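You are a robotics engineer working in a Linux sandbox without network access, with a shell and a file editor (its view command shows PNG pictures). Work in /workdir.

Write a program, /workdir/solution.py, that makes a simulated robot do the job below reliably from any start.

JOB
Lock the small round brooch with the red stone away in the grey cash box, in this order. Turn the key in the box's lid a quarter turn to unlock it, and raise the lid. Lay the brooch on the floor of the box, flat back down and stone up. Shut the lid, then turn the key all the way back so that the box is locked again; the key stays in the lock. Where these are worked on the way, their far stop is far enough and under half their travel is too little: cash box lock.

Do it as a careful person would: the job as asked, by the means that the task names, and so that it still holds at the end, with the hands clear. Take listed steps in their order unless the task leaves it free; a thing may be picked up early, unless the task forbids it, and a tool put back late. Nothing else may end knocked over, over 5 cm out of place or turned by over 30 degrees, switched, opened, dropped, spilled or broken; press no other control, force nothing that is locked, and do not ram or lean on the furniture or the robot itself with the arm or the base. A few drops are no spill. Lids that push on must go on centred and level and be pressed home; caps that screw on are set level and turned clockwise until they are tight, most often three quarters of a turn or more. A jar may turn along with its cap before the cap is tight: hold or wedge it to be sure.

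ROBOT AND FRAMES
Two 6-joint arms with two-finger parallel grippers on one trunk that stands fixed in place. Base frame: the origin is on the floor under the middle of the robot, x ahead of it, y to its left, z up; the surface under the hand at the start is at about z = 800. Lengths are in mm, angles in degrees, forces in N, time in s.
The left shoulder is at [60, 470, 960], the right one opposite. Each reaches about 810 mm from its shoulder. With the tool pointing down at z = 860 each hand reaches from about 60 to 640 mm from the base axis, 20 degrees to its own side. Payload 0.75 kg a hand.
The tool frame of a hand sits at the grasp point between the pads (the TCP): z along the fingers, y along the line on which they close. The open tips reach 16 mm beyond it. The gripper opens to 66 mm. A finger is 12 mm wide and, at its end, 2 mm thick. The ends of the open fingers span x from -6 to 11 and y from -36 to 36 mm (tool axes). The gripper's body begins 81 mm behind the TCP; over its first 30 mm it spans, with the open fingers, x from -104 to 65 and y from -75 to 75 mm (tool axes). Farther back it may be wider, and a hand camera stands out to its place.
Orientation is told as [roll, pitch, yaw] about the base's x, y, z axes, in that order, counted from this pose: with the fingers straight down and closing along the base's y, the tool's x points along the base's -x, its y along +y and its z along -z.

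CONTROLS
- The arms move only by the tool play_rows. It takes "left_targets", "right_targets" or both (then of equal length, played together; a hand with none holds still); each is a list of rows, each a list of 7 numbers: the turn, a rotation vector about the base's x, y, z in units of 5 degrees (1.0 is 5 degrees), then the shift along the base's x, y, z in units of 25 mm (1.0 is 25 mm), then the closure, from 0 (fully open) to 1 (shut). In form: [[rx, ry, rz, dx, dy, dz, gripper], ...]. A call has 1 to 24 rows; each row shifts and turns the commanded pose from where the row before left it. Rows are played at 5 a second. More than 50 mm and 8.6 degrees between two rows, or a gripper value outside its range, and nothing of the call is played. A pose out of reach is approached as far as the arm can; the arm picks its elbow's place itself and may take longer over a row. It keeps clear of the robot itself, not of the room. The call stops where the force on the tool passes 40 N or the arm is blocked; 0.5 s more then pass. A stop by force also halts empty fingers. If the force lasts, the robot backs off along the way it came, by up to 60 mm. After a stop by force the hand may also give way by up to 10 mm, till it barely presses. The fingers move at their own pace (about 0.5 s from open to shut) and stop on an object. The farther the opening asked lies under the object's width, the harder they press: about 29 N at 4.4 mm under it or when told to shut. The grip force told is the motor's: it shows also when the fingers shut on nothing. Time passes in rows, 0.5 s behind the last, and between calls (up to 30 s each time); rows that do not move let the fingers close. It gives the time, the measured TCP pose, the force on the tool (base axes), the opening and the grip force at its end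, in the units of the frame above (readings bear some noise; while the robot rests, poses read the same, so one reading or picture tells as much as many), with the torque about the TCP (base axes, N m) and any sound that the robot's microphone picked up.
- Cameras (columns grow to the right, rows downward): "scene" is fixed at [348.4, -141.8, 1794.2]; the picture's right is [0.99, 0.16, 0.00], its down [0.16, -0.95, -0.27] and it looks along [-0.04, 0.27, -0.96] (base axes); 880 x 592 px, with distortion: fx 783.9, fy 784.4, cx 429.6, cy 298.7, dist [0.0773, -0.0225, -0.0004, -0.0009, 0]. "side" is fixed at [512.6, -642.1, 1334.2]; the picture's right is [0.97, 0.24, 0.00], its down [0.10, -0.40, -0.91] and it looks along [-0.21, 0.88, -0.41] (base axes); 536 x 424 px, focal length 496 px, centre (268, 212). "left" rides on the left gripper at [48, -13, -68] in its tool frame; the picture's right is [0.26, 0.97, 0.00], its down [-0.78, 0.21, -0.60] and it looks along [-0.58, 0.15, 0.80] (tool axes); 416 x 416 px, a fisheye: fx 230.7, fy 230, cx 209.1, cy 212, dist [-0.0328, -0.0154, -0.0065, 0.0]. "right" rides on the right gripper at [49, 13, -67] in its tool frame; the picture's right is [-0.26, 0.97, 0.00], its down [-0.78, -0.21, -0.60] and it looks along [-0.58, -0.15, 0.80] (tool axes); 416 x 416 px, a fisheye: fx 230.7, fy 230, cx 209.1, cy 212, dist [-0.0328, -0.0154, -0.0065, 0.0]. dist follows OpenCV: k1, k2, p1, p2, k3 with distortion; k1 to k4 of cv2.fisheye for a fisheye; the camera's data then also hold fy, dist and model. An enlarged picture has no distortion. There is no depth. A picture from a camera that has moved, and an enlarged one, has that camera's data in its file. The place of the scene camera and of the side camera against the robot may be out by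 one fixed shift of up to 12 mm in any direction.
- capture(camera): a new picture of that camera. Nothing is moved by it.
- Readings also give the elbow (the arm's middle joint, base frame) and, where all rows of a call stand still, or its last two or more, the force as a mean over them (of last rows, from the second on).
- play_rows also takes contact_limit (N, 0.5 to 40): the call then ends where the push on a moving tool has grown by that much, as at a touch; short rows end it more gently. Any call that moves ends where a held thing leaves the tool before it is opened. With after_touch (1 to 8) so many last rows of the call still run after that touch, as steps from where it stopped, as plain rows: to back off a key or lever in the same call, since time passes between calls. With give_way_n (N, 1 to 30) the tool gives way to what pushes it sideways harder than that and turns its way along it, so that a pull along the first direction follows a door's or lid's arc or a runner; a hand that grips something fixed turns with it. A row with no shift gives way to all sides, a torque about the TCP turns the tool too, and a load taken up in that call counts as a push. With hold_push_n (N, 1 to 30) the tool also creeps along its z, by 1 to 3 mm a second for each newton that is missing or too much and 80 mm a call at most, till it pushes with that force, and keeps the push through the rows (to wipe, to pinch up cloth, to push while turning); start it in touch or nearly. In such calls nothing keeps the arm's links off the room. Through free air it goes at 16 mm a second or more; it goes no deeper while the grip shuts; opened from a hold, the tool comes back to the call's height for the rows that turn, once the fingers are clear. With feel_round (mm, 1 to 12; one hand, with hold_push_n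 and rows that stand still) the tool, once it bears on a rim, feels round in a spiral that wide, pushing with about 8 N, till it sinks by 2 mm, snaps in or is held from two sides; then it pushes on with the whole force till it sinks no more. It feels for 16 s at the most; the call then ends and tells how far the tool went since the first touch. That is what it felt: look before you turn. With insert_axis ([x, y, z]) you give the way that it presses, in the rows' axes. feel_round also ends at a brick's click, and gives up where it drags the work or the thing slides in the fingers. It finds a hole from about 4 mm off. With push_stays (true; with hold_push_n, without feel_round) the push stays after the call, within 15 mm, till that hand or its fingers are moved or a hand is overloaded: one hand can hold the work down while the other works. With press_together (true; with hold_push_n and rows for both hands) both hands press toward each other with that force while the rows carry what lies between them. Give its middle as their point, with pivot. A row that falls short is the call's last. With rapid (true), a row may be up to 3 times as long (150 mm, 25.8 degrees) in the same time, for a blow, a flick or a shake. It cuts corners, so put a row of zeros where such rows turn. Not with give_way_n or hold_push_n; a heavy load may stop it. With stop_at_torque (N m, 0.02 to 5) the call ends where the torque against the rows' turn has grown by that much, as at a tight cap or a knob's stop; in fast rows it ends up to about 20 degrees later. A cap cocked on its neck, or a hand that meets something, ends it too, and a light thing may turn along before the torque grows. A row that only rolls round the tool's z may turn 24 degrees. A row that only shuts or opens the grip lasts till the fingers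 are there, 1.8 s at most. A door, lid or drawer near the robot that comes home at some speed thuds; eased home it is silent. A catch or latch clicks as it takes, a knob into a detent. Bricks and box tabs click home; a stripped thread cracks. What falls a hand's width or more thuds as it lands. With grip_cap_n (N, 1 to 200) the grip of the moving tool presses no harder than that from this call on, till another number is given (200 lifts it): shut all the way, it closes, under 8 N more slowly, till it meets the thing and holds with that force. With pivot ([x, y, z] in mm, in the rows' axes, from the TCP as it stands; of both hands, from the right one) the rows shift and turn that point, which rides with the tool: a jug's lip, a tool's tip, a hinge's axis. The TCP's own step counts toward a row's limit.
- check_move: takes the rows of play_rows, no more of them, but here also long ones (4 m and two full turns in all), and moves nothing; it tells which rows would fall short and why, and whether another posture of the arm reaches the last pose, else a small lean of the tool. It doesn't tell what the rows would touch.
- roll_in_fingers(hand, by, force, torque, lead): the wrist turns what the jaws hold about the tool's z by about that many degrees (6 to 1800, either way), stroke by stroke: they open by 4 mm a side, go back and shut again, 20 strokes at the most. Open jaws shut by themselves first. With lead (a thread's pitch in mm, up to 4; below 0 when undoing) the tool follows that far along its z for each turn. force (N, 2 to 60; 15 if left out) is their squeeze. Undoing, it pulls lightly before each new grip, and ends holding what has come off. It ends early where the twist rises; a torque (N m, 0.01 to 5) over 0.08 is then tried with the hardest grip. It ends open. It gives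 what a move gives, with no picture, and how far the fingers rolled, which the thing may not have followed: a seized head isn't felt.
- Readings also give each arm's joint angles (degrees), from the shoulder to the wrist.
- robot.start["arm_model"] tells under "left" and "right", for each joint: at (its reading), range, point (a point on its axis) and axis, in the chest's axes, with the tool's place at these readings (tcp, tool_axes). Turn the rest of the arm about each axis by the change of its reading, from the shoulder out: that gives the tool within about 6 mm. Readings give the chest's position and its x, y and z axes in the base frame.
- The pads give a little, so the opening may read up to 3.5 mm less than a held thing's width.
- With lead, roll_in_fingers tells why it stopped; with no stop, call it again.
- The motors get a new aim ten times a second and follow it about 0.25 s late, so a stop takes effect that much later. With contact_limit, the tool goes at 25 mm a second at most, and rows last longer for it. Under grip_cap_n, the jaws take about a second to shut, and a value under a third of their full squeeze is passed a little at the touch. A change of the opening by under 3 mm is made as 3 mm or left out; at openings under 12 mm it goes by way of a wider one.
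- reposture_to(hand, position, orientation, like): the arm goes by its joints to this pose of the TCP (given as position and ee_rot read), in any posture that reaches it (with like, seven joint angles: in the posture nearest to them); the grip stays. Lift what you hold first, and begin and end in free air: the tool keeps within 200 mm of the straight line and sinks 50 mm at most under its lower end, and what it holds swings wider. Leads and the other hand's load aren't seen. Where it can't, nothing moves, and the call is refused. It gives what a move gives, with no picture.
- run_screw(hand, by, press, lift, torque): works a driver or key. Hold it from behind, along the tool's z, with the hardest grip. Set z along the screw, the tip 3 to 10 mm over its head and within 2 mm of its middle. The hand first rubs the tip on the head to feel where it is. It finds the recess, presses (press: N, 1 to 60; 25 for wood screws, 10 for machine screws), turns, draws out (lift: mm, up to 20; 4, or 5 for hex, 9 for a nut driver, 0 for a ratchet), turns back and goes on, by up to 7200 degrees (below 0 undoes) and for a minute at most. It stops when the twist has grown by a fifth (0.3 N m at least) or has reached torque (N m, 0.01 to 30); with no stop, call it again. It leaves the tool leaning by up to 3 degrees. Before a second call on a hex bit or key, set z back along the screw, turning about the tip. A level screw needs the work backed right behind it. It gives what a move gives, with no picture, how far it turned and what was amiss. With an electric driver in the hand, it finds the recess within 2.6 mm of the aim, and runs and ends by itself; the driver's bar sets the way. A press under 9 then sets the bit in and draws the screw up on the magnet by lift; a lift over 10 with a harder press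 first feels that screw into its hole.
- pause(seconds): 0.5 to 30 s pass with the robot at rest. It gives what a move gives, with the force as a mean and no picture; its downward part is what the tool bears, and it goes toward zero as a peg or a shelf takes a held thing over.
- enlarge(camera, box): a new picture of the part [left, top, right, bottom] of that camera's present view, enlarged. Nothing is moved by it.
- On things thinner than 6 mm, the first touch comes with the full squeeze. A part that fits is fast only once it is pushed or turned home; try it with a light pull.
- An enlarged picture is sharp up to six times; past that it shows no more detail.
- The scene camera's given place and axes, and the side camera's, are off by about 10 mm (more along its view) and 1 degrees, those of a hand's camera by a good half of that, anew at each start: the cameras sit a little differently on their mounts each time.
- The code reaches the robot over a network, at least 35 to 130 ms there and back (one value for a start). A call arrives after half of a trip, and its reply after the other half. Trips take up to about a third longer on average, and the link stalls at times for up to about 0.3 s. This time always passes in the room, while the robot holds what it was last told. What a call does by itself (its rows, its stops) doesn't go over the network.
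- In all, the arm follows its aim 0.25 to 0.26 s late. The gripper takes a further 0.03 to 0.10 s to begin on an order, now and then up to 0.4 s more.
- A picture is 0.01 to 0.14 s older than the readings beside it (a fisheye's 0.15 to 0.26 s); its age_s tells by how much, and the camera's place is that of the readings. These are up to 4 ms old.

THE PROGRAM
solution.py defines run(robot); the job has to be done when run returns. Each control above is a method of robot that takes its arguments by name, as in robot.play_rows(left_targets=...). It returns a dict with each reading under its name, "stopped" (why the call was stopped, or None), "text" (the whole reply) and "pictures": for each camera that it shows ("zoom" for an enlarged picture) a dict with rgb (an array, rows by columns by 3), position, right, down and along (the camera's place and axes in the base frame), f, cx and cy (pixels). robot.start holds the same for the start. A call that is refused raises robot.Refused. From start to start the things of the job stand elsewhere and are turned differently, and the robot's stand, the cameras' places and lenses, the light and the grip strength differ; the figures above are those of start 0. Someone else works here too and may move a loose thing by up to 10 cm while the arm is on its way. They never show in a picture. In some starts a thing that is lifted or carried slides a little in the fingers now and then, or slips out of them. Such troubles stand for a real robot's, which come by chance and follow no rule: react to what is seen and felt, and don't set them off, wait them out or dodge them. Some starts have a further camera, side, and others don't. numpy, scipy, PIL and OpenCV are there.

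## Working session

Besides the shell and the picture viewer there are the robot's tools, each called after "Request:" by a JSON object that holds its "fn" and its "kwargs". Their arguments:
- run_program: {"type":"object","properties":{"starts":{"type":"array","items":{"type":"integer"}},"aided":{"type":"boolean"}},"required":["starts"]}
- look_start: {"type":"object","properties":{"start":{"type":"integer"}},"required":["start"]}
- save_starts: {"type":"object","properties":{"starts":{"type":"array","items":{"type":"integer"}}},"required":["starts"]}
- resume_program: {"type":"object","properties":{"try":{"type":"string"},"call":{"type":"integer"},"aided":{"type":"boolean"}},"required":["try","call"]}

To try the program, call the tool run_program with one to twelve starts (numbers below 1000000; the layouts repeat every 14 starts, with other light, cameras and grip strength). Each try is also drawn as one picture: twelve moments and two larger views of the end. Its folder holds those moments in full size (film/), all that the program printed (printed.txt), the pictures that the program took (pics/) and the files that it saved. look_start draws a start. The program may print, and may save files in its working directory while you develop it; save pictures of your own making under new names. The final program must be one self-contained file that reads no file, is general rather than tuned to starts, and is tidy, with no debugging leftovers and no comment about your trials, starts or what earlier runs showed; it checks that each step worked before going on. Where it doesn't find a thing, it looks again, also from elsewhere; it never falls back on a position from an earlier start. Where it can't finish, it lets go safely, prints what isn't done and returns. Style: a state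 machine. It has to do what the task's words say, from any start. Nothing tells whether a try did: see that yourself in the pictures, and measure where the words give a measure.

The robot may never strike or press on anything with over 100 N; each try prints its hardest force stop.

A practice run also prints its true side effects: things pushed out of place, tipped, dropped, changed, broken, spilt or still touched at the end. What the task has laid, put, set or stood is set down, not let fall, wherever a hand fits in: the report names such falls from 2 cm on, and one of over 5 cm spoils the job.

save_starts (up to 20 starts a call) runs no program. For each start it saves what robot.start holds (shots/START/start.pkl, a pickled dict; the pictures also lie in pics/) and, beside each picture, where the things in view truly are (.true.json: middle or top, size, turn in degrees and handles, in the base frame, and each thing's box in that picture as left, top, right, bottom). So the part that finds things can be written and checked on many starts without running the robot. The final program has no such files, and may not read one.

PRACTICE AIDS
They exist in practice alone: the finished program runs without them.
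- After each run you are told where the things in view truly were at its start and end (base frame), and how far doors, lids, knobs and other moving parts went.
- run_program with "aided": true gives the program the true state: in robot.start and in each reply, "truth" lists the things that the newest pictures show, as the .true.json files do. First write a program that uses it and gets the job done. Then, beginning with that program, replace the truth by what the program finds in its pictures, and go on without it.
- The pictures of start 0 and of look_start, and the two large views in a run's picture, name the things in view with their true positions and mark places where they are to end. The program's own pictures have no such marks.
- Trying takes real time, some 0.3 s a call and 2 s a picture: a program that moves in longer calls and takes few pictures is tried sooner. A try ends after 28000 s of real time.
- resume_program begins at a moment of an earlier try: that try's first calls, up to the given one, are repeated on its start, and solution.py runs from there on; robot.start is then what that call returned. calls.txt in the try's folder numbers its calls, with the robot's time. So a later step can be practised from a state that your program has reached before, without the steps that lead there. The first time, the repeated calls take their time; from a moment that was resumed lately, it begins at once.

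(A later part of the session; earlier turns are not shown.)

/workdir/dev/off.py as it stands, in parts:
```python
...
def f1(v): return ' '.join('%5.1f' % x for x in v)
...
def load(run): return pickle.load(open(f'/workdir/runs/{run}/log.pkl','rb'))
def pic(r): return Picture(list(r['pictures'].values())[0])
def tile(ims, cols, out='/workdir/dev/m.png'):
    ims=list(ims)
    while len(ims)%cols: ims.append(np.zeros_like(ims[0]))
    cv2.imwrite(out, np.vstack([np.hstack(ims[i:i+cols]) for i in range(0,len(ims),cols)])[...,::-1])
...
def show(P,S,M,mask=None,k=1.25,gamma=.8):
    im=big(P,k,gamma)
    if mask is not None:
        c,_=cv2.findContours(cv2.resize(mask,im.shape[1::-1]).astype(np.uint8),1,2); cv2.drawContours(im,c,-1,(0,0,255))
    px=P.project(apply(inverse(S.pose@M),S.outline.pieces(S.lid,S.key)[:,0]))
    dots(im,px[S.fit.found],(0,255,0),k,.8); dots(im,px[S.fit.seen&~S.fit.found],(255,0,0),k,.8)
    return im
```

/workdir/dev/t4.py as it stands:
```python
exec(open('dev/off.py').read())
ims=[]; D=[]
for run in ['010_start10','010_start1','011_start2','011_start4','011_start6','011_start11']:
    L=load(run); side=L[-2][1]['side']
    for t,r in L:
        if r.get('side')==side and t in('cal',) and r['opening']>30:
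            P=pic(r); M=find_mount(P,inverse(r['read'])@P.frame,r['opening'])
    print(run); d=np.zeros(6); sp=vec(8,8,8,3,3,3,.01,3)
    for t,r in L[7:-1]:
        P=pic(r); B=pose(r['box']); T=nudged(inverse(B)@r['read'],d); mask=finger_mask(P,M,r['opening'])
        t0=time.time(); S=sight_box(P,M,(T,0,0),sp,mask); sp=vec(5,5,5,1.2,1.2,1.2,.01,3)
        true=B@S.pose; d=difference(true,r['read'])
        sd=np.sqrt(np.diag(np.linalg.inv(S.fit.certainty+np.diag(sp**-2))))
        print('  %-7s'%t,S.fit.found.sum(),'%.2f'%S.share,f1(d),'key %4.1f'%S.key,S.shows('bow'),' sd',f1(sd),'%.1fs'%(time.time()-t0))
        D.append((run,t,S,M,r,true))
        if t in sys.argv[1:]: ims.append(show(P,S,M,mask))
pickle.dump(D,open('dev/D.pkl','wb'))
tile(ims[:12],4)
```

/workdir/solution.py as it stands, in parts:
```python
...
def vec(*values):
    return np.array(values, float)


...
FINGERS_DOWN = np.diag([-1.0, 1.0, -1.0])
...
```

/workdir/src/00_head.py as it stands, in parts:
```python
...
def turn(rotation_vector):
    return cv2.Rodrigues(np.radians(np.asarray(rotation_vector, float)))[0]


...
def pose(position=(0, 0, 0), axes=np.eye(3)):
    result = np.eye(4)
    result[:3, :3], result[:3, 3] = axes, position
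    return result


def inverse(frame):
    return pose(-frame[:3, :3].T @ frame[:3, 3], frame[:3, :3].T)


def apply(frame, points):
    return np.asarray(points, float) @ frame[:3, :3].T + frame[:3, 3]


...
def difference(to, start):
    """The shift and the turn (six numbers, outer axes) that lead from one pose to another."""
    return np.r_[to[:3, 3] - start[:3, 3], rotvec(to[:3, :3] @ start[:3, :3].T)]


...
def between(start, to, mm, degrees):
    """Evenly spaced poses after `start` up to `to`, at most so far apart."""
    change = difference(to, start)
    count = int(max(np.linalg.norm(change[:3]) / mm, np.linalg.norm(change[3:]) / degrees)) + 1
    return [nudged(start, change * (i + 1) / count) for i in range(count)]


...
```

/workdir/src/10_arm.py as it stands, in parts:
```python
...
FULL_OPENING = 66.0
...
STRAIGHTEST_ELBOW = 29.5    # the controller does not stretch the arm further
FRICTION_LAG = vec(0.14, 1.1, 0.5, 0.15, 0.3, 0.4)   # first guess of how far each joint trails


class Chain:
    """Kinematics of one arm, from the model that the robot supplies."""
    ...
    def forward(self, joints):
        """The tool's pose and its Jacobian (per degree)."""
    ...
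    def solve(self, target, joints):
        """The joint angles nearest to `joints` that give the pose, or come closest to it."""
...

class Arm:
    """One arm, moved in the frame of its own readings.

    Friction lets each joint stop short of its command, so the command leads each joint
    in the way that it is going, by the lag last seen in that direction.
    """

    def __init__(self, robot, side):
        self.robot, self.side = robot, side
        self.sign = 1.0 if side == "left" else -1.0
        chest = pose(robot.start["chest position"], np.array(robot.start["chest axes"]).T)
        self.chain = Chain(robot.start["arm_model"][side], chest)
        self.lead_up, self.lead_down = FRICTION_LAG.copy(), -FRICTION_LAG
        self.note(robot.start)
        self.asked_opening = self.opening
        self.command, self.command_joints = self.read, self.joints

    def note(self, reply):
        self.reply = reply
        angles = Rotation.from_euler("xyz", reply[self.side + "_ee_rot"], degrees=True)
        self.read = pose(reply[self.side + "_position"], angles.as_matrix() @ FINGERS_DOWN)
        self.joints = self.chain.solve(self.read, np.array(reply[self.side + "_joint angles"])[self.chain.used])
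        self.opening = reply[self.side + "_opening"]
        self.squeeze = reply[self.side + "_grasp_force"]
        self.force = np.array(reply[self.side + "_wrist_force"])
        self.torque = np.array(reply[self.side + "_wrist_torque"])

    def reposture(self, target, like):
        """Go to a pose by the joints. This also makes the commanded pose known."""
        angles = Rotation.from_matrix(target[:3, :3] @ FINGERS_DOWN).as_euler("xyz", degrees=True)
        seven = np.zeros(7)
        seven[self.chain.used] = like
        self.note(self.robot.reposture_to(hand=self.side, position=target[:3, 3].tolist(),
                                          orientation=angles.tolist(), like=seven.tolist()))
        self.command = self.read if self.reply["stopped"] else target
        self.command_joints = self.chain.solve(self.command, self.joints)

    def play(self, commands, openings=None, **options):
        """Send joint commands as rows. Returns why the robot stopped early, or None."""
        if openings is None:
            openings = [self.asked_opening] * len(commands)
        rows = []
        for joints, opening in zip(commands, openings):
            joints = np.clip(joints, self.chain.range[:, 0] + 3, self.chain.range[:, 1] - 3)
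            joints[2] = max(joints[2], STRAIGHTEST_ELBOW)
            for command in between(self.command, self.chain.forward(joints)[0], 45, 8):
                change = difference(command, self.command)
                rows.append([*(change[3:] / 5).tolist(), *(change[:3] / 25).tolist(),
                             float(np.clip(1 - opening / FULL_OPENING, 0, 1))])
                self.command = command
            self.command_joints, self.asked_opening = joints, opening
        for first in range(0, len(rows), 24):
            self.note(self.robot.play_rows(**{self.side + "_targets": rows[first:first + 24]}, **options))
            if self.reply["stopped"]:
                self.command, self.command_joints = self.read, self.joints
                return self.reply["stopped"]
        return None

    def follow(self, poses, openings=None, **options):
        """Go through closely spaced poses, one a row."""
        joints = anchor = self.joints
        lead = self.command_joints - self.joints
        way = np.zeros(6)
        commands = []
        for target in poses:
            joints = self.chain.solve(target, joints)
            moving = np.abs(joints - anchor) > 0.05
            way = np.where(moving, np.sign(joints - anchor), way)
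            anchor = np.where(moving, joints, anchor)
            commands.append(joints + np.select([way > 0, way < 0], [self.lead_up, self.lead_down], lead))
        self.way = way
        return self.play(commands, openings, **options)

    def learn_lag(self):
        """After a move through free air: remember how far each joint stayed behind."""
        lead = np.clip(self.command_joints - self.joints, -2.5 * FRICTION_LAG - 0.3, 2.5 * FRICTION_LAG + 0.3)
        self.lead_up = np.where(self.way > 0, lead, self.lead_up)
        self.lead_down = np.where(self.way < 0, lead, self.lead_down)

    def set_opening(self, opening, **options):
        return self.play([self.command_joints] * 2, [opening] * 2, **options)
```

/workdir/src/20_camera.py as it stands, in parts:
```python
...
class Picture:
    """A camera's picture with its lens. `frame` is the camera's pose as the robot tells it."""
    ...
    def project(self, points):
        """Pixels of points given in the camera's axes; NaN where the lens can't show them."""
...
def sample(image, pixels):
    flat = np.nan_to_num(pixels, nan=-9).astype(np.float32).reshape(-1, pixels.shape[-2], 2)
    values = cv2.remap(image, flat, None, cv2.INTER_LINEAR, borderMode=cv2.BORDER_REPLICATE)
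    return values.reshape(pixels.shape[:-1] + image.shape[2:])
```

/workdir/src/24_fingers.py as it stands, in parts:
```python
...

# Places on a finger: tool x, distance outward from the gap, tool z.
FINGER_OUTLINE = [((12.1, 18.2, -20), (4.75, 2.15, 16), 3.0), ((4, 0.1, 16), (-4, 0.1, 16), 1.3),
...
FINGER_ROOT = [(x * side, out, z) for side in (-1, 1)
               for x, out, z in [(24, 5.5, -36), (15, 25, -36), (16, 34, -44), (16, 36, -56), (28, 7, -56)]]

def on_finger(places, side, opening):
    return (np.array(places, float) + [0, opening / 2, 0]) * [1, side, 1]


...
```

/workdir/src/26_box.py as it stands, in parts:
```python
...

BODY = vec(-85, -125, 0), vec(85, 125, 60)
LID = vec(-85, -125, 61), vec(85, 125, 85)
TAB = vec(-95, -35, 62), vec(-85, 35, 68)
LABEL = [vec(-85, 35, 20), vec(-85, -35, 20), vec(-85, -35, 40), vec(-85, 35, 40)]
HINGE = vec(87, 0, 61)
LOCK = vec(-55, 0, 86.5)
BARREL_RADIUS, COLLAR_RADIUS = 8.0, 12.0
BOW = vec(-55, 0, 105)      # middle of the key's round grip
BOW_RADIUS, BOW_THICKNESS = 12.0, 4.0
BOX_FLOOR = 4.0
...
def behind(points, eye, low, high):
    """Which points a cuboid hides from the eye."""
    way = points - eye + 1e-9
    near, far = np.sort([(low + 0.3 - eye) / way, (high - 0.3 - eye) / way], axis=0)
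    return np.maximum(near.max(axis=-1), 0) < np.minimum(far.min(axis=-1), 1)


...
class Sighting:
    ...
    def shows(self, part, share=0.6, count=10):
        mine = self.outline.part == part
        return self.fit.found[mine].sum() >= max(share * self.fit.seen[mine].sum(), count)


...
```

View /workdir/dev/m.png

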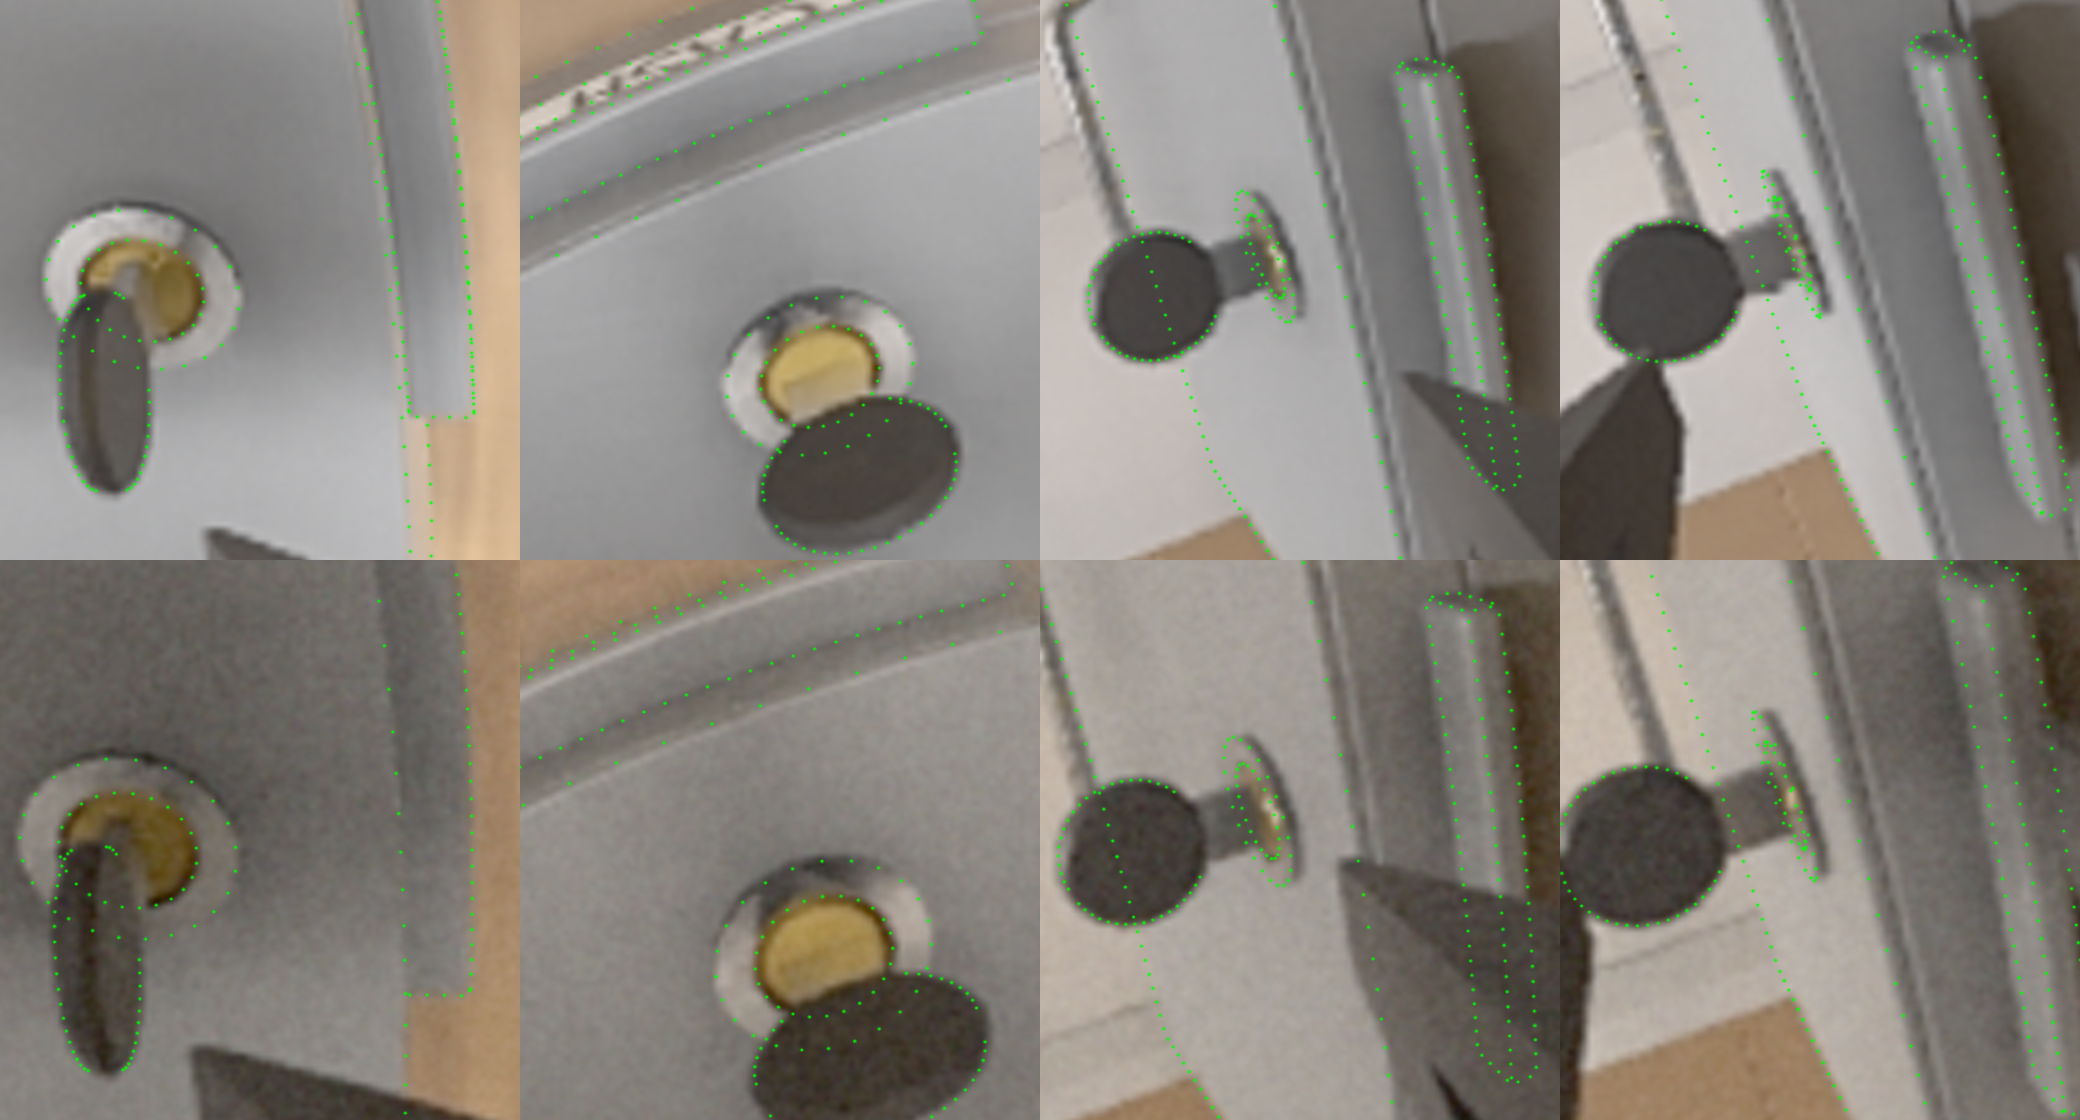

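```bash
cd /workdir && python3 - <<'E'
s=open('/workdir/src/26_box.py').read()
s=s.replace('LID = vec(-85, -125, 61), vec(85, 125, 85)','LID = vec(-85.3, -125.5, 61), vec(85.5, 125.5, 83.5)')
s=s.replace('TAB = vec(-95, -35, 62), vec(-85, 35, 68)','TAB = vec(-95, -35, 63.5), vec(-85, 35, 68)')
s=s.replace('LOCK = vec(-55, 0, 86.5)','LOCK = vec(-55, 0, 85.7)').replace('= 8.0, 12.0','= 7.7, 12.0')
s=s.replace('BOW = vec(-55, 0, 105) ','BOW = vec(-55, 0, 106) ').replace('BOW_THICKNESS = 12.0, 4.0','BOW_THICKNESS = 11.0, 3.2')
open('/workdir/src/26_box.py','w').write(s)
E
python3 dev/t4.py tab | cut -c1-75 | grep -E "start|tab|brooch|key"; cat > dev/t8.py <<'E'
exec(open('dev/off.py').read())
D=[d for d in pickle.load(open('dev/D.pkl','rb')) if d[1]!='a100']
for run in sorted({d[0] for d in D}):
    st=pickle.load(open('shots/%s/start.pkl'%run.split('start')[1],'rb')); DD=[d for d in D if d[0]==run]
    ch=Chain(st['arm_model'][DD[0][4]['side']],pose(st["chest position"], np.array(st["chest axes"]).T))
    A=[];b=[]
    for _,t,S,M,r,true in DD:
        T,J=ch.forward(r['q']); R=T[:3,:3]
        A.append(np.hstack([J,np.kron(np.eye(2),R),np.eye(6)[:,:3]])); b.append(difference(true,r['read']))
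    w=np.tile(1/vec(.7,.7,.7,.25,.25,.25),len(A)); A=np.vstack(A); b=np.concatenate(b)
    sp=np.r_[[3]*6,[3]*3,[.7]*3,[3]*3]
    x=np.linalg.solve((A.T*w**2)@A+np.diag(sp**-2.),(A.T*w**2)@b); res=(b-A@x).reshape(-1,6)
    print(run,DD[0][4]['side'],'joints',f1(x[:6]),'tool',f1(x[6:12]),'base',f1(x[12:]),'rms',f1(res.std(0)),'max',f1(abs(res).max(0)))
E
python3 dev/t8.py
```

```text
010_start10
  hi      277 0.96  -0.6  -3.0   4.8  -0.5   0.6   0.9 key -0.2 True  sd   
  key90   190 0.90  -0.8  -3.2   4.7  -0.6   0.2   0.9 key -0.3 True  sd   
  key45   234 0.95  -2.7  -2.8   3.3  -0.4   0.3   1.0 key -0.3 True  sd   
  key0    293 0.95  -3.5  -0.5   1.6  -0.6   0.2   0.8 key -0.4 True  sd   
  mid     209 0.97  -2.1   2.8   1.4  -0.8   0.1   0.8 key -0.6 True  sd   
  brooch  101 0.90  -5.9   1.3   0.0  -1.2   0.2   0.8 key  0.0 False  sd  
  tab     285 0.86  -3.1   5.3   1.1  -0.9   0.6  -0.0 key -0.6 True  sd   
  tab     275 0.88  -4.5   5.5   1.0  -0.9   0.6   0.5 key -0.6 True  sd   
  a45     145 0.94  -1.2   3.4   1.5  -1.1  -0.0   0.4 key -0.1 False  sd  
  a70     154 0.94   0.4   5.3   1.2  -1.1   0.4   0.7 key  1.2 True  sd   
  a100    42 1.00  -0.7   5.7   0.0  -0.9   0.4   0.9 key  0.0 False  sd   
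010_start1
  hi      244 0.95  -1.0  -1.6   2.4  -1.3  -0.7  -0.1 key  0.3 True  sd   
  key90   210 0.91  -1.5  -0.9   1.7  -1.2  -0.8  -0.1 key -0.0 True  sd   
  key45   304 0.96  -3.7   0.5   1.1  -0.9  -0.5  -0.0 key  0.6 True  sd   
  key0    316 0.95  -5.2   3.6   1.6  -0.6  -0.6   0.2 key -0.1 True  sd   
  mid     217 0.97  -3.3  -1.5   0.1  -1.4  -0.3   0.0 key -0.7 True  sd   
  brooch  152 0.86  -7.4   2.6   1.9  -0.3  -0.4   0.7 key -0.1 True  sd   
  tab     304 0.84  -6.3   5.2   4.5   0.0  -0.1   0.9 key -0.2 True  sd   
  tab     316 0.94  -7.0   5.2   4.1   0.2   0.0   0.6 key -0.1 True  sd   
  a45     192 0.97  -1.4   0.7   4.2  -0.9  -1.1   0.0 key -0.3 True  sd   
  a70     185 0.97  -1.8  -0.5  -1.5  -1.3   0.0   0.3 key -0.2 True  sd   
  a100    54 1.00  -4.8  -0.8  -3.4  -1.7   0.4   0.5 key  0.0 False  sd   
011_start2
  hi      271 0.94   0.3  -1.6   4.5  -1.3   1.4   2.4 key -0.3 True  sd   
  key90   194 0.91  -0.0  -1.9   3.5  -1.3   1.1   2.3 key  0.2 True  sd   
  key45   223 0.92  -2.1  -1.5   2.9  -1.0   1.4   2.3 key -0.4 True  sd   
  key0    275 0.95  -2.6   0.8   1.8  -0.9   1.5   2.3 key -0.5 True  sd   
  mid     206 0.96  -1.5   4.2   1.9  -0.7   1.3   2.3 key -0.3 True  sd   
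  brooch  125 0.94  -5.8   3.3   1.4  -1.2   1.4   2.3 key  0.0 False  sd  
  tab     268 0.80  -1.6   7.7   2.0  -2.0   1.0   1.7 key -0.8 True  sd   
  tab     282 0.89  -3.1   8.3   1.2  -2.1   0.6   2.0 key -0.6 True  sd   
  a45     165 0.85  -0.2   4.9   1.5  -1.6   0.4   2.3 key  0.0 False  sd  
  a70     170 0.95   0.6   6.4   1.3  -1.6   1.6   1.9 key  1.2 True  sd   
  a100    42 1.00  -0.4   6.4   0.9  -1.5   1.8   1.4 key  0.0 False  sd   
011_start4
  hi      219 0.94   1.5  -6.1  -1.6  -2.7   0.8   1.0 key  0.5 True  sd   
  key90   162 0.96   1.7  -5.9  -1.9  -2.8   0.9   1.1 key -0.6 True  sd   
  key45   248 0.96  -0.8  -4.8  -2.8  -2.4   0.8   1.1 key  0.7 True  sd   
  key0    251 0.89  -2.1  -2.1  -2.3  -2.2   0.5   1.1 key  0.1 True  sd   
  mid     199 0.97  -2.4  -4.3  -2.7  -2.2   1.1   1.6 key -0.1 True  sd   
  brooch  150 0.90  -2.4  -6.5  -0.4  -1.7   0.7   1.9 key  0.2 False  sd  
  tab     285 0.92   4.1  -0.7   9.4  -1.3  -1.4   0.6 key -0.0 True  sd   
  tab     279 0.91   3.4   0.2   8.6  -1.2  -1.3   0.6 key  0.1 True  sd   
  a45     124 0.99   3.6  -6.3   0.7  -2.7  -0.1   0.2 key  0.0 False  sd  
  a70     169 0.95  -0.8   1.1  -5.3  -1.6   1.4   2.4 key -0.5 True  sd   
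  a100    45 1.00  -1.9   1.7  -3.7  -1.2   1.3   2.7 key  0.0 False  sd   
011_start6
  hi      269 0.91   2.3   4.7  -0.5  -0.4   2.8   1.9 key  0.5 True  sd   
  key90   183 0.93   3.2   5.4   0.3  -0.6   3.3   2.0 key -0.6 True  sd   
  key45   232 0.95   1.7   6.1  -0.5  -0.8   3.4   1.9 key -0.1 True  sd   
  key0    275 0.95   0.5   7.8  -1.0  -0.9   3.6   1.7 key -0.3 True  sd   
  mid     202 0.96   1.2   7.8   0.4  -1.6   3.5   1.2 key -0.1 True  sd   
  brooch  166 0.86  -0.4  14.9  -1.3  -0.7   3.3   2.0 key  0.3 True  sd   
  tab     273 0.89  12.0  24.2   4.2  -0.3   0.7   4.1 key -0.2 True  sd   
  tab     283 0.87  12.7  23.4   3.9  -0.5   0.0   4.3 key -0.7 True  sd   
  a45     127 1.00   4.9  16.9  -4.7  -0.6   2.4   3.2 key  0.0 False  sd  
  a70     164 0.96   6.0   9.3   0.5  -2.7   3.2   0.5 key  0.2 True  sd   
  a100    31 0.97   7.5   8.2   3.9  -3.7   3.1   1.1 key  0.0 False  sd   
011_start11
  hi      210 0.93   1.7  -6.0  -3.0  -4.0  -1.0   3.2 key  0.3 True  sd   
  key90   159 0.96   2.0  -6.3  -2.2  -3.9  -1.1   3.1 key -0.6 True  sd   
  key45   230 0.94  -0.8  -4.5  -2.0  -4.0  -1.2   3.1 key  0.2 True  sd   
  key0    259 0.95  -1.9  -1.9  -1.8  -4.2  -1.5   3.0 key  0.3 True  sd   
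  mid     165 0.96  -2.0  -4.0  -3.5  -3.8  -1.0   3.5 key  0.0 True  sd   
  brooch  244 0.97  -2.1  -4.9   2.8  -3.9  -2.1   3.9 key  0.2 True  sd   
  tab     260 0.88   1.5   4.0  13.7  -3.2  -3.0   2.3 key -0.1 True  sd   
  tab     275 0.93   0.6   5.3  13.4  -3.2  -2.9   2.0 key -0.2 True  sd   
  a45     113 0.98   3.7  -4.5   3.1  -4.5  -1.4   2.1 key  0.0 False  sd  
  a70     155 0.97  -1.4   2.2  -7.1  -4.1  -0.3   3.9 key -0.5 True  sd   
  a100    48 1.00  -4.0   2.7  -6.2  -3.7  -0.4   4.1 key  0.0 False  sd   
010_start1 right joints   0.4   0.6  -0.5  -1.4  -0.4   0.7 tool   4.3  -0.5  -0.9  -0.1   0.6   0.0 base  -4.2   0.7   4.1 rms   0.6   0.3   0.4   0.1   0.2   0.2 max   1.0   0.6   0.7   0.1   0.3   0.4
010_start10 left joints  -0.0   0.6  -0.5   0.4  -0.4   0.8 tool   3.7  -0.3  -1.1  -0.0  -0.2  -0.0 base  -1.9   2.7   4.7 rms   0.7   0.4   0.7   0.2   0.1   0.1 max   1.6   0.8   1.1   0.5   0.3   0.4
011_start11 right joints   1.0   0.9  -0.5  -2.9   1.9  -1.9 tool   3.9  -0.5  -0.6  -0.0  -0.1  -0.1 base   4.8  -0.0   7.0 rms   1.0   0.5   0.6   0.1   0.2   0.1 max   2.4   0.8   1.4   0.3   0.4   0.4
011_start2 left joints  -0.2   0.8  -0.5   0.8  -0.1   2.1 tool   3.5  -0.3  -1.1  -0.0   0.2  -0.1 base  -2.0   2.9   6.5 rms   0.8   0.5   0.6   0.2   0.2   0.2 max   1.6   0.7   1.3   0.4   0.4   0.4
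011_start4 right joints   0.4   0.3   0.2  -1.5   1.4  -0.2 tool   3.5  -0.6   0.3  -0.4   0.3  -0.0 base   4.1   1.0   4.3 rms   0.6   0.5   0.3   0.2   0.2   0.2 max   1.1   1.1   0.5   0.4   0.4   0.4
011_start6 left joints  -0.7   0.2  -0.0   2.7   1.9   0.4 tool   3.4  -0.1   1.5   0.4   0.0  -0.0 base   6.9   5.5   5.1 rms   0.8   0.8   0.8   0.3   0.4   0.4 max   1.4   1.7   1.6   0.8   0.8   1.1
```

```bash
cd /workdir && python3 - <<'E'
s=open('/workdir/src/10_arm.py').read()
s=s.replace('''FRICTION_LAG = vec(0.14, 1.1, 0.5, 0.15, 0.3, 0.4)   # first guess of how far each joint trails
''','''LEAD_UP = vec(0.15, -0.3, -0.1, 0.2, 0.3, 0.3)          # first guesses of how far the command must lead
LEAD_DOWN = vec(-0.2, -2.4, -1.0, -0.2, -0.2, -0.3)     # a joint whose angle grows, and one whose angle falls
''')
i=s.index('class Arm:')
s=s[:i]+'''class Arm:
    """One arm, moved by its joint readings.

    Friction lets each joint stop short of its command, so the command leads each joint
    in the way that it is going, by the lag last seen in that direction.
    """

    def __init__(self, robot, side):
        self.robot, self.side = robot, side
        self.sign = 1.0 if side == "left" else -1.0
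        chest = pose(robot.start["chest position"], np.array(robot.start["chest axes"]).T)
        self.chain = Chain(robot.start["arm_model"][side], chest)
        self.lead_up, self.lead_down, self.way = LEAD_UP, LEAD_DOWN, np.zeros(6)
        self.note(robot.start)
        self.asked_opening = self.opening
        self.command, self.command_joints = self.read, self.joints

    def note(self, reply):
        self.reply = reply
        angles = Rotation.from_euler("xyz", reply[self.side + "_ee_rot"], degrees=True)
        self.read = pose(reply[self.side + "_position"], angles.as_matrix() @ FINGERS_DOWN)
        self.joints = self.chain.solve(self.read, np.array(reply[self.side + "_joint angles"])[self.chain.used])
        self.opening = reply[self.side + "_opening"]
        self.squeeze = reply[self.side + "_grasp_force"]
        self.force = np.array(reply[self.side + "_wrist_force"])
        self.torque = np.array(reply[self.side + "_wrist_torque"])

    def reposture(self, joints):
        """Go to a posture through free air. This also makes the commanded pose known."""
        target = self.chain.forward(joints)[0]
        angles = Rotation.from_matrix(target[:3, :3] @ FINGERS_DOWN).as_euler("xyz", degrees=True)
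        seven = np.zeros(7)
        seven[self.chain.used] = joints
        self.note(self.robot.reposture_to(hand=self.side, position=target[:3, 3].tolist(),
                                          orientation=angles.tolist(), like=seven.tolist()))
        self.command, self.command_joints = (self.read, self.joints) if self.reply["stopped"] else (target, joints)

    def play(self, commands, openings=None, **options):
        """Send joint commands as rows. Returns why the robot stopped early, or None."""
        if openings is None:
            openings = [self.asked_opening] * len(commands)
        rows = []
        for joints, opening in zip(commands, openings):
            joints = np.clip(joints, self.chain.range[:, 0] + 3, self.chain.range[:, 1] - 3)
            joints[2] = max(joints[2], STRAIGHTEST_ELBOW)
            for command in between(self.command, self.chain.forward(joints)[0], 45, 8):
                change = difference(command, self.command)
                rows.append([*(change[3:] / 5).tolist(), *(change[:3] / 25).tolist(),
                             float(np.clip(1 - opening / FULL_OPENING, 0, 1))])
                self.command = command
            self.command_joints, self.asked_opening = joints, opening
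        for first in range(0, len(rows), 24):
            self.note(self.robot.play_rows(**{self.side + "_targets": rows[first:first + 24]}, **options))
            if self.reply["stopped"]:
                self.command, self.command_joints = self.read, self.joints
                return self.reply["stopped"]
        return None

    def follow(self, postures, openings=None, **options):
        """Go through closely spaced postures, one a row."""
        anchor, lead = self.joints, self.command_joints - self.joints
        self.way = np.zeros(6)
        commands = []
        for joints in postures:
            moving = np.abs(joints - anchor) > 0.05
            self.way = np.where(moving, np.sign(joints - anchor), self.way)
            anchor = np.where(moving, joints, anchor)
            commands.append(joints + np.select([self.way > 0, self.way < 0], [self.lead_up, self.lead_down], lead))
        return self.play(commands, openings, **options)

    def learn_lag(self):
        """After a move through free air: remember how far each joint stayed behind."""
        lead, room = self.command_joints - self.joints, 0.3 * (LEAD_UP - LEAD_DOWN) + 0.4
        self.lead_up = np.where(self.way > 0, np.clip(lead, LEAD_UP - room, LEAD_UP + room), self.lead_up)
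        self.lead_down = np.where(self.way < 0, np.clip(lead, LEAD_DOWN - room, LEAD_DOWN + room), self.lead_down)

    def set_opening(self, opening, rows=2, **options):
        return self.play([self.command_joints] * rows, [opening] * rows, **options)
'''
open('/workdir/src/10_arm.py','w').write(s)
s=open('/workdir/src/24_fingers.py').read()
s=s.replace('# Places on a finger: tool x, distance outward from the gap, tool z.','FINGER_MIDDLE = 3.5         # the fingers sit this far along the tool\'s x from the wrist\'s roll axis\n# Places on a finger: across it from its middle, outward from the gap, and the tool\'s z.')
s=s.replace('+ [0, opening / 2, 0])','+ [FINGER_MIDDLE, opening / 2, 0])')
s=s.replace("[(24, 5.5, -36), (15, 25, -36), (16, 34, -44), (16, 36, -56), (28, 7, -56)]","[(24, 5.5, -36), (15, 28, -34), (16, 38, -42), (16, 40, -85), (34, 7, -85), (32, 7, -56)]")
open('/workdir/src/24_fingers.py','w').write(s)
E
cat > src/28_scene.py <<'E'


def plan_view(picture, camera, low, high, height, step):
    """Where a level grid of places lies in the picture: the places, their pixels, and which of them show."""
    x, y = np.meshgrid(np.arange(low[0], high[0], step), np.arange(low[1], high[1], step))
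    places = np.stack([x, y, np.full(x.shape, height)], axis=-1).astype(float)
    pixels = picture.project(apply(inverse(camera), places))
    return places, pixels, picture.shows(pixels)


def area_mean(image, valid, kernel):
    """The mean of the valid part of the image under the kernel, wherever the kernel is put."""
    total, count = (cv2.filter2D(layer.astype(np.float32), -1, kernel.astype(np.float32), borderType=cv2.BORDER_CONSTANT)
                    for layer in (image * valid, valid))
    return np.where(count > 0.4 * kernel.sum(), total / np.maximum(count, 1), np.nan)


def peaks(score, apart, count):
    """The indices of the highest separate peaks."""
    score = np.nan_to_num(score, nan=-9).astype(np.float32)
    tops = np.argwhere((score >= cv2.dilate(score, np.ones((apart, apart), np.uint8))) & (score > -9))
    return [tuple(top) for top in tops[np.argsort(-score[tuple(tops.T)])[:count]]]


def find_box(picture):
    """The box's pose in the base frame from a fixed camera, or None: a grey oblong on the wood with the box's edges."""
    step = 5
    places, pixels, valid = plan_view(picture, picture.frame, (150, -600), (900, 600), TABLE + LID[1][2], step)
    warmth = sample(picture.warmth, pixels)
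    around = np.stack(np.meshgrid(*[np.arange(-200, 201, step)] * 2), axis=-1)
    yaws, scores = np.arange(-80, 81, 5), []
    for yaw in yaws:
        local = around @ turn([0, 0, yaw])[:2, :2]
        outside = (np.abs(local) - LID[1][:2]).max(axis=-1)
        sides = [area_mean(warmth, valid, (sign * local[..., axis] > LID[1][axis] + 5) & (outside < 45))
                 for axis in (0, 1) for sign in (-1, 1)]
        scores.append(np.sort(sides, axis=0)[:3].mean(axis=0) - area_mean(warmth, valid, outside < 0))
    scores = np.nan_to_num(scores, nan=-9)
    best, merit = None, 0
    for at in peaks(scores.max(axis=0), 9, 5):
        guess = pose([*places[at][:2], TABLE], turn([0, 0, yaws[scores.argmax(axis=0)[at]]]))
        seen = sight_box(picture, inverse(guess) @ picture.frame, (np.eye(4), 0, 0), vec(12, 12, 4, 0.5, 0.5, 4, 0.01, 0.01))
        if seen.share > 0.65 and seen.merit > merit:
            x, y, _, _, _, yaw = difference(guess @ inverse(seen.pose), np.eye(4))
            best, merit = pose([x, y, TABLE], turn([0, 0, yaw])), seen.merit
    return best
E
sed -i 's/^BODY = vec(-85, -125, 0)/TABLE = 800.0               # height of the table top in the base frame\nBODY = vec(-85, -125, 0)/' src/26_box.py
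cat > dev/t9.py <<'E'
exec(open('dev/off.py').read())
import json
_sb=sight_box; SH=[]
def sight_box(*a,**k):
    S=_sb(*a,**k); SH.append('%.2f'%S.share); return S
for run in ['010_start10','010_start1','011_start2','011_start4','011_start6','011_start11']:
    L=load(run); r=dict(L)['scene']; t0=time.time(); SH.clear(); B=find_box(pic(r))
    print(run, None if B is None else difference(B,pose(L[-2][1]['box'])),SH,time.time()-t0)
for s in range(20):
    st=pickle.load(open(f'shots/{s}/start.pkl','rb')); c=[t for f in glob.glob(f'shots/{s}/pics/*.true.json') for t in json.load(open(f))['things'] if t['name']=='cash box'][0]['centre']
    o=[]
    for cam in ('scene','side'):
        if cam in st['pictures']:
            SH.clear(); B=find_box(Picture(st['pictures'][cam])); o+=[cam,None if B is None else difference(B,pose(c))[[0,1,5]],' '.join(SH)]
    print(s,*o)
E
python3 dev/t9.py
```

```text
010_start10 [14.5 14.8  0.   0.   0.   0.1] ['0.95', '0.33', '0.27', '0.27', '0.23'] 3.013762950897217
010_start1 [14.7 -6.4  0.   0.   0.   0.3] ['0.93', '0.18', '0.27', '0.25', '0.39'] 3.0762407779693604
011_start2 [12.5  9.   0.   0.   0.  -0.9] ['0.94', '0.40', '0.25', '0.38', '0.32'] 2.7701523303985596
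011_start4 [-7.1 -1.8  0.   0.   0.   0.2] ['0.97', '0.26', '0.26', '0.32', '0.29'] 3.0384809970855713
011_start6 [ 4.7 -5.   0.   0.   0.  -0.1] ['0.92', '0.42', '0.30', '0.38', '0.30'] 2.882190227508545
011_start11 [-33.    4.5   0.    0.    0.   -0.5] ['0.93', '0.27', '0.41', '0.31', '0.27'] 3.032015562057495
0 scene [-11.1  -2.7  -0.1] 0.78 0.31 0.26 0.32 0.31 side [11.7 -2.7 -0.1] 0.95 0.35 0.37 0.31 0.36
1 scene [14.4 -6.4  0.3] 0.86 0.20 0.23 0.25 0.27 side [12.7 -5.  -0.5] 0.91 0.35 0.24 0.36 0.29
2 scene [12.5  9.1 -0.9] 0.93 0.28 0.31 0.37 0.34 side [ 1.1 14.7  0.5] 0.97 0.35 0.41 0.09 0.41
3 scene [-6.4  1.9  0.1] 0.67 0.27 0.10 0.26 0.23 side [-14.6 -15.   -0.8] 0.94 0.31 0.26 0.28 0.24
4 scene [-7.1 -1.8  0.2] 0.96 0.41 0.21 0.31 0.30 side [-2.  23.8 -0.3] 0.65 0.22 0.37 0.33 0.42
5 scene [ 9.5 -4.4  0.4] 0.95 0.35 0.27 0.27 0.31 side [ 11.2 -15.8  -0.2] 0.90 0.28 0.18 0.19 0.33
6 scene [ 4.5 -5.  -0. ] 0.88 0.40 0.32 0.40 0.25 side [-14.1  -5.5  -0.5] 0.92 0.36 0.57 0.56 0.48
7 scene [14.1 11.2 -1.2] 0.94 0.40 0.39 0.37 0.22 side [-2.6  6.2 -0.1] 0.96 0.15 0.44 0.29 0.29
8 scene [-8.5 -5.3  0.5] 0.84 0.31 0.22 0.18 0.24 side None 0.52 0.23 0.23 0.09 0.15
9 scene None 0.62 0.39 0.23 0.24 0.18 side [20.5  1.7 -0.5] 0.94 0.44 0.47 0.31 0.25
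10 scene None 0.24 0.30 0.28 0.30 0.39 side [-11.9  -8.5  -0.7] 0.82 0.21 0.36 0.40 0.28
11 scene None 0.40 0.38 0.38 0.31 0.25 side [-4.1 -5.2  0. ] 0.99 0.41 0.38 0.43 0.35
12 scene [-13.2  31.7   0.5] 0.93 0.32 0.35 0.39 0.24 side [0.1 1.7 0.3] 0.97 0.60 0.47 0.61 0.28
13 scene [ -3.  -12.6  -0.1] 0.93 0.31 0.29 0.38 0.25 side [-11.4  -1.1   0.2] 0.96 0.35 0.29 0.36 0.34
14 scene [ 10.3 -13.9  -0.3] 0.91 0.26 0.21 0.19 0.35 side [ 5.1 -8.   0.4] 0.94 0.27 0.29 0.30 0.28
15 scene [-3.7 -4.7  0.3] 0.85 0.35 0.37 0.18 0.24 side [-1.5 10.2 -0.4] 0.97 0.49 0.27 0.58 0.51
16 scene [ 31.1 -12.2  -0.4] 0.96 0.31 0.37 0.32 0.35 side [-7.2  9.4 -0.5] 0.92 0.31 0.25 0.50 0.44
17 scene [13.  -0.9 -0.4] 0.91 0.32 0.29 0.34 0.29 side [ 5.3 -7.   0.3] 0.97 0.51 0.42 0.46 0.32
18 scene None 0.61 0.28 0.29 0.36 0.12 side [ 6.3 12.2 -1. ] 0.85 0.22 0.41 0.32 0.33
19 scene None 0.60 0.19 0.32 0.29 0.31 side [  1.8 -12.4  -0. ] 0.88 0.28 0.33 0.18 0.44
```

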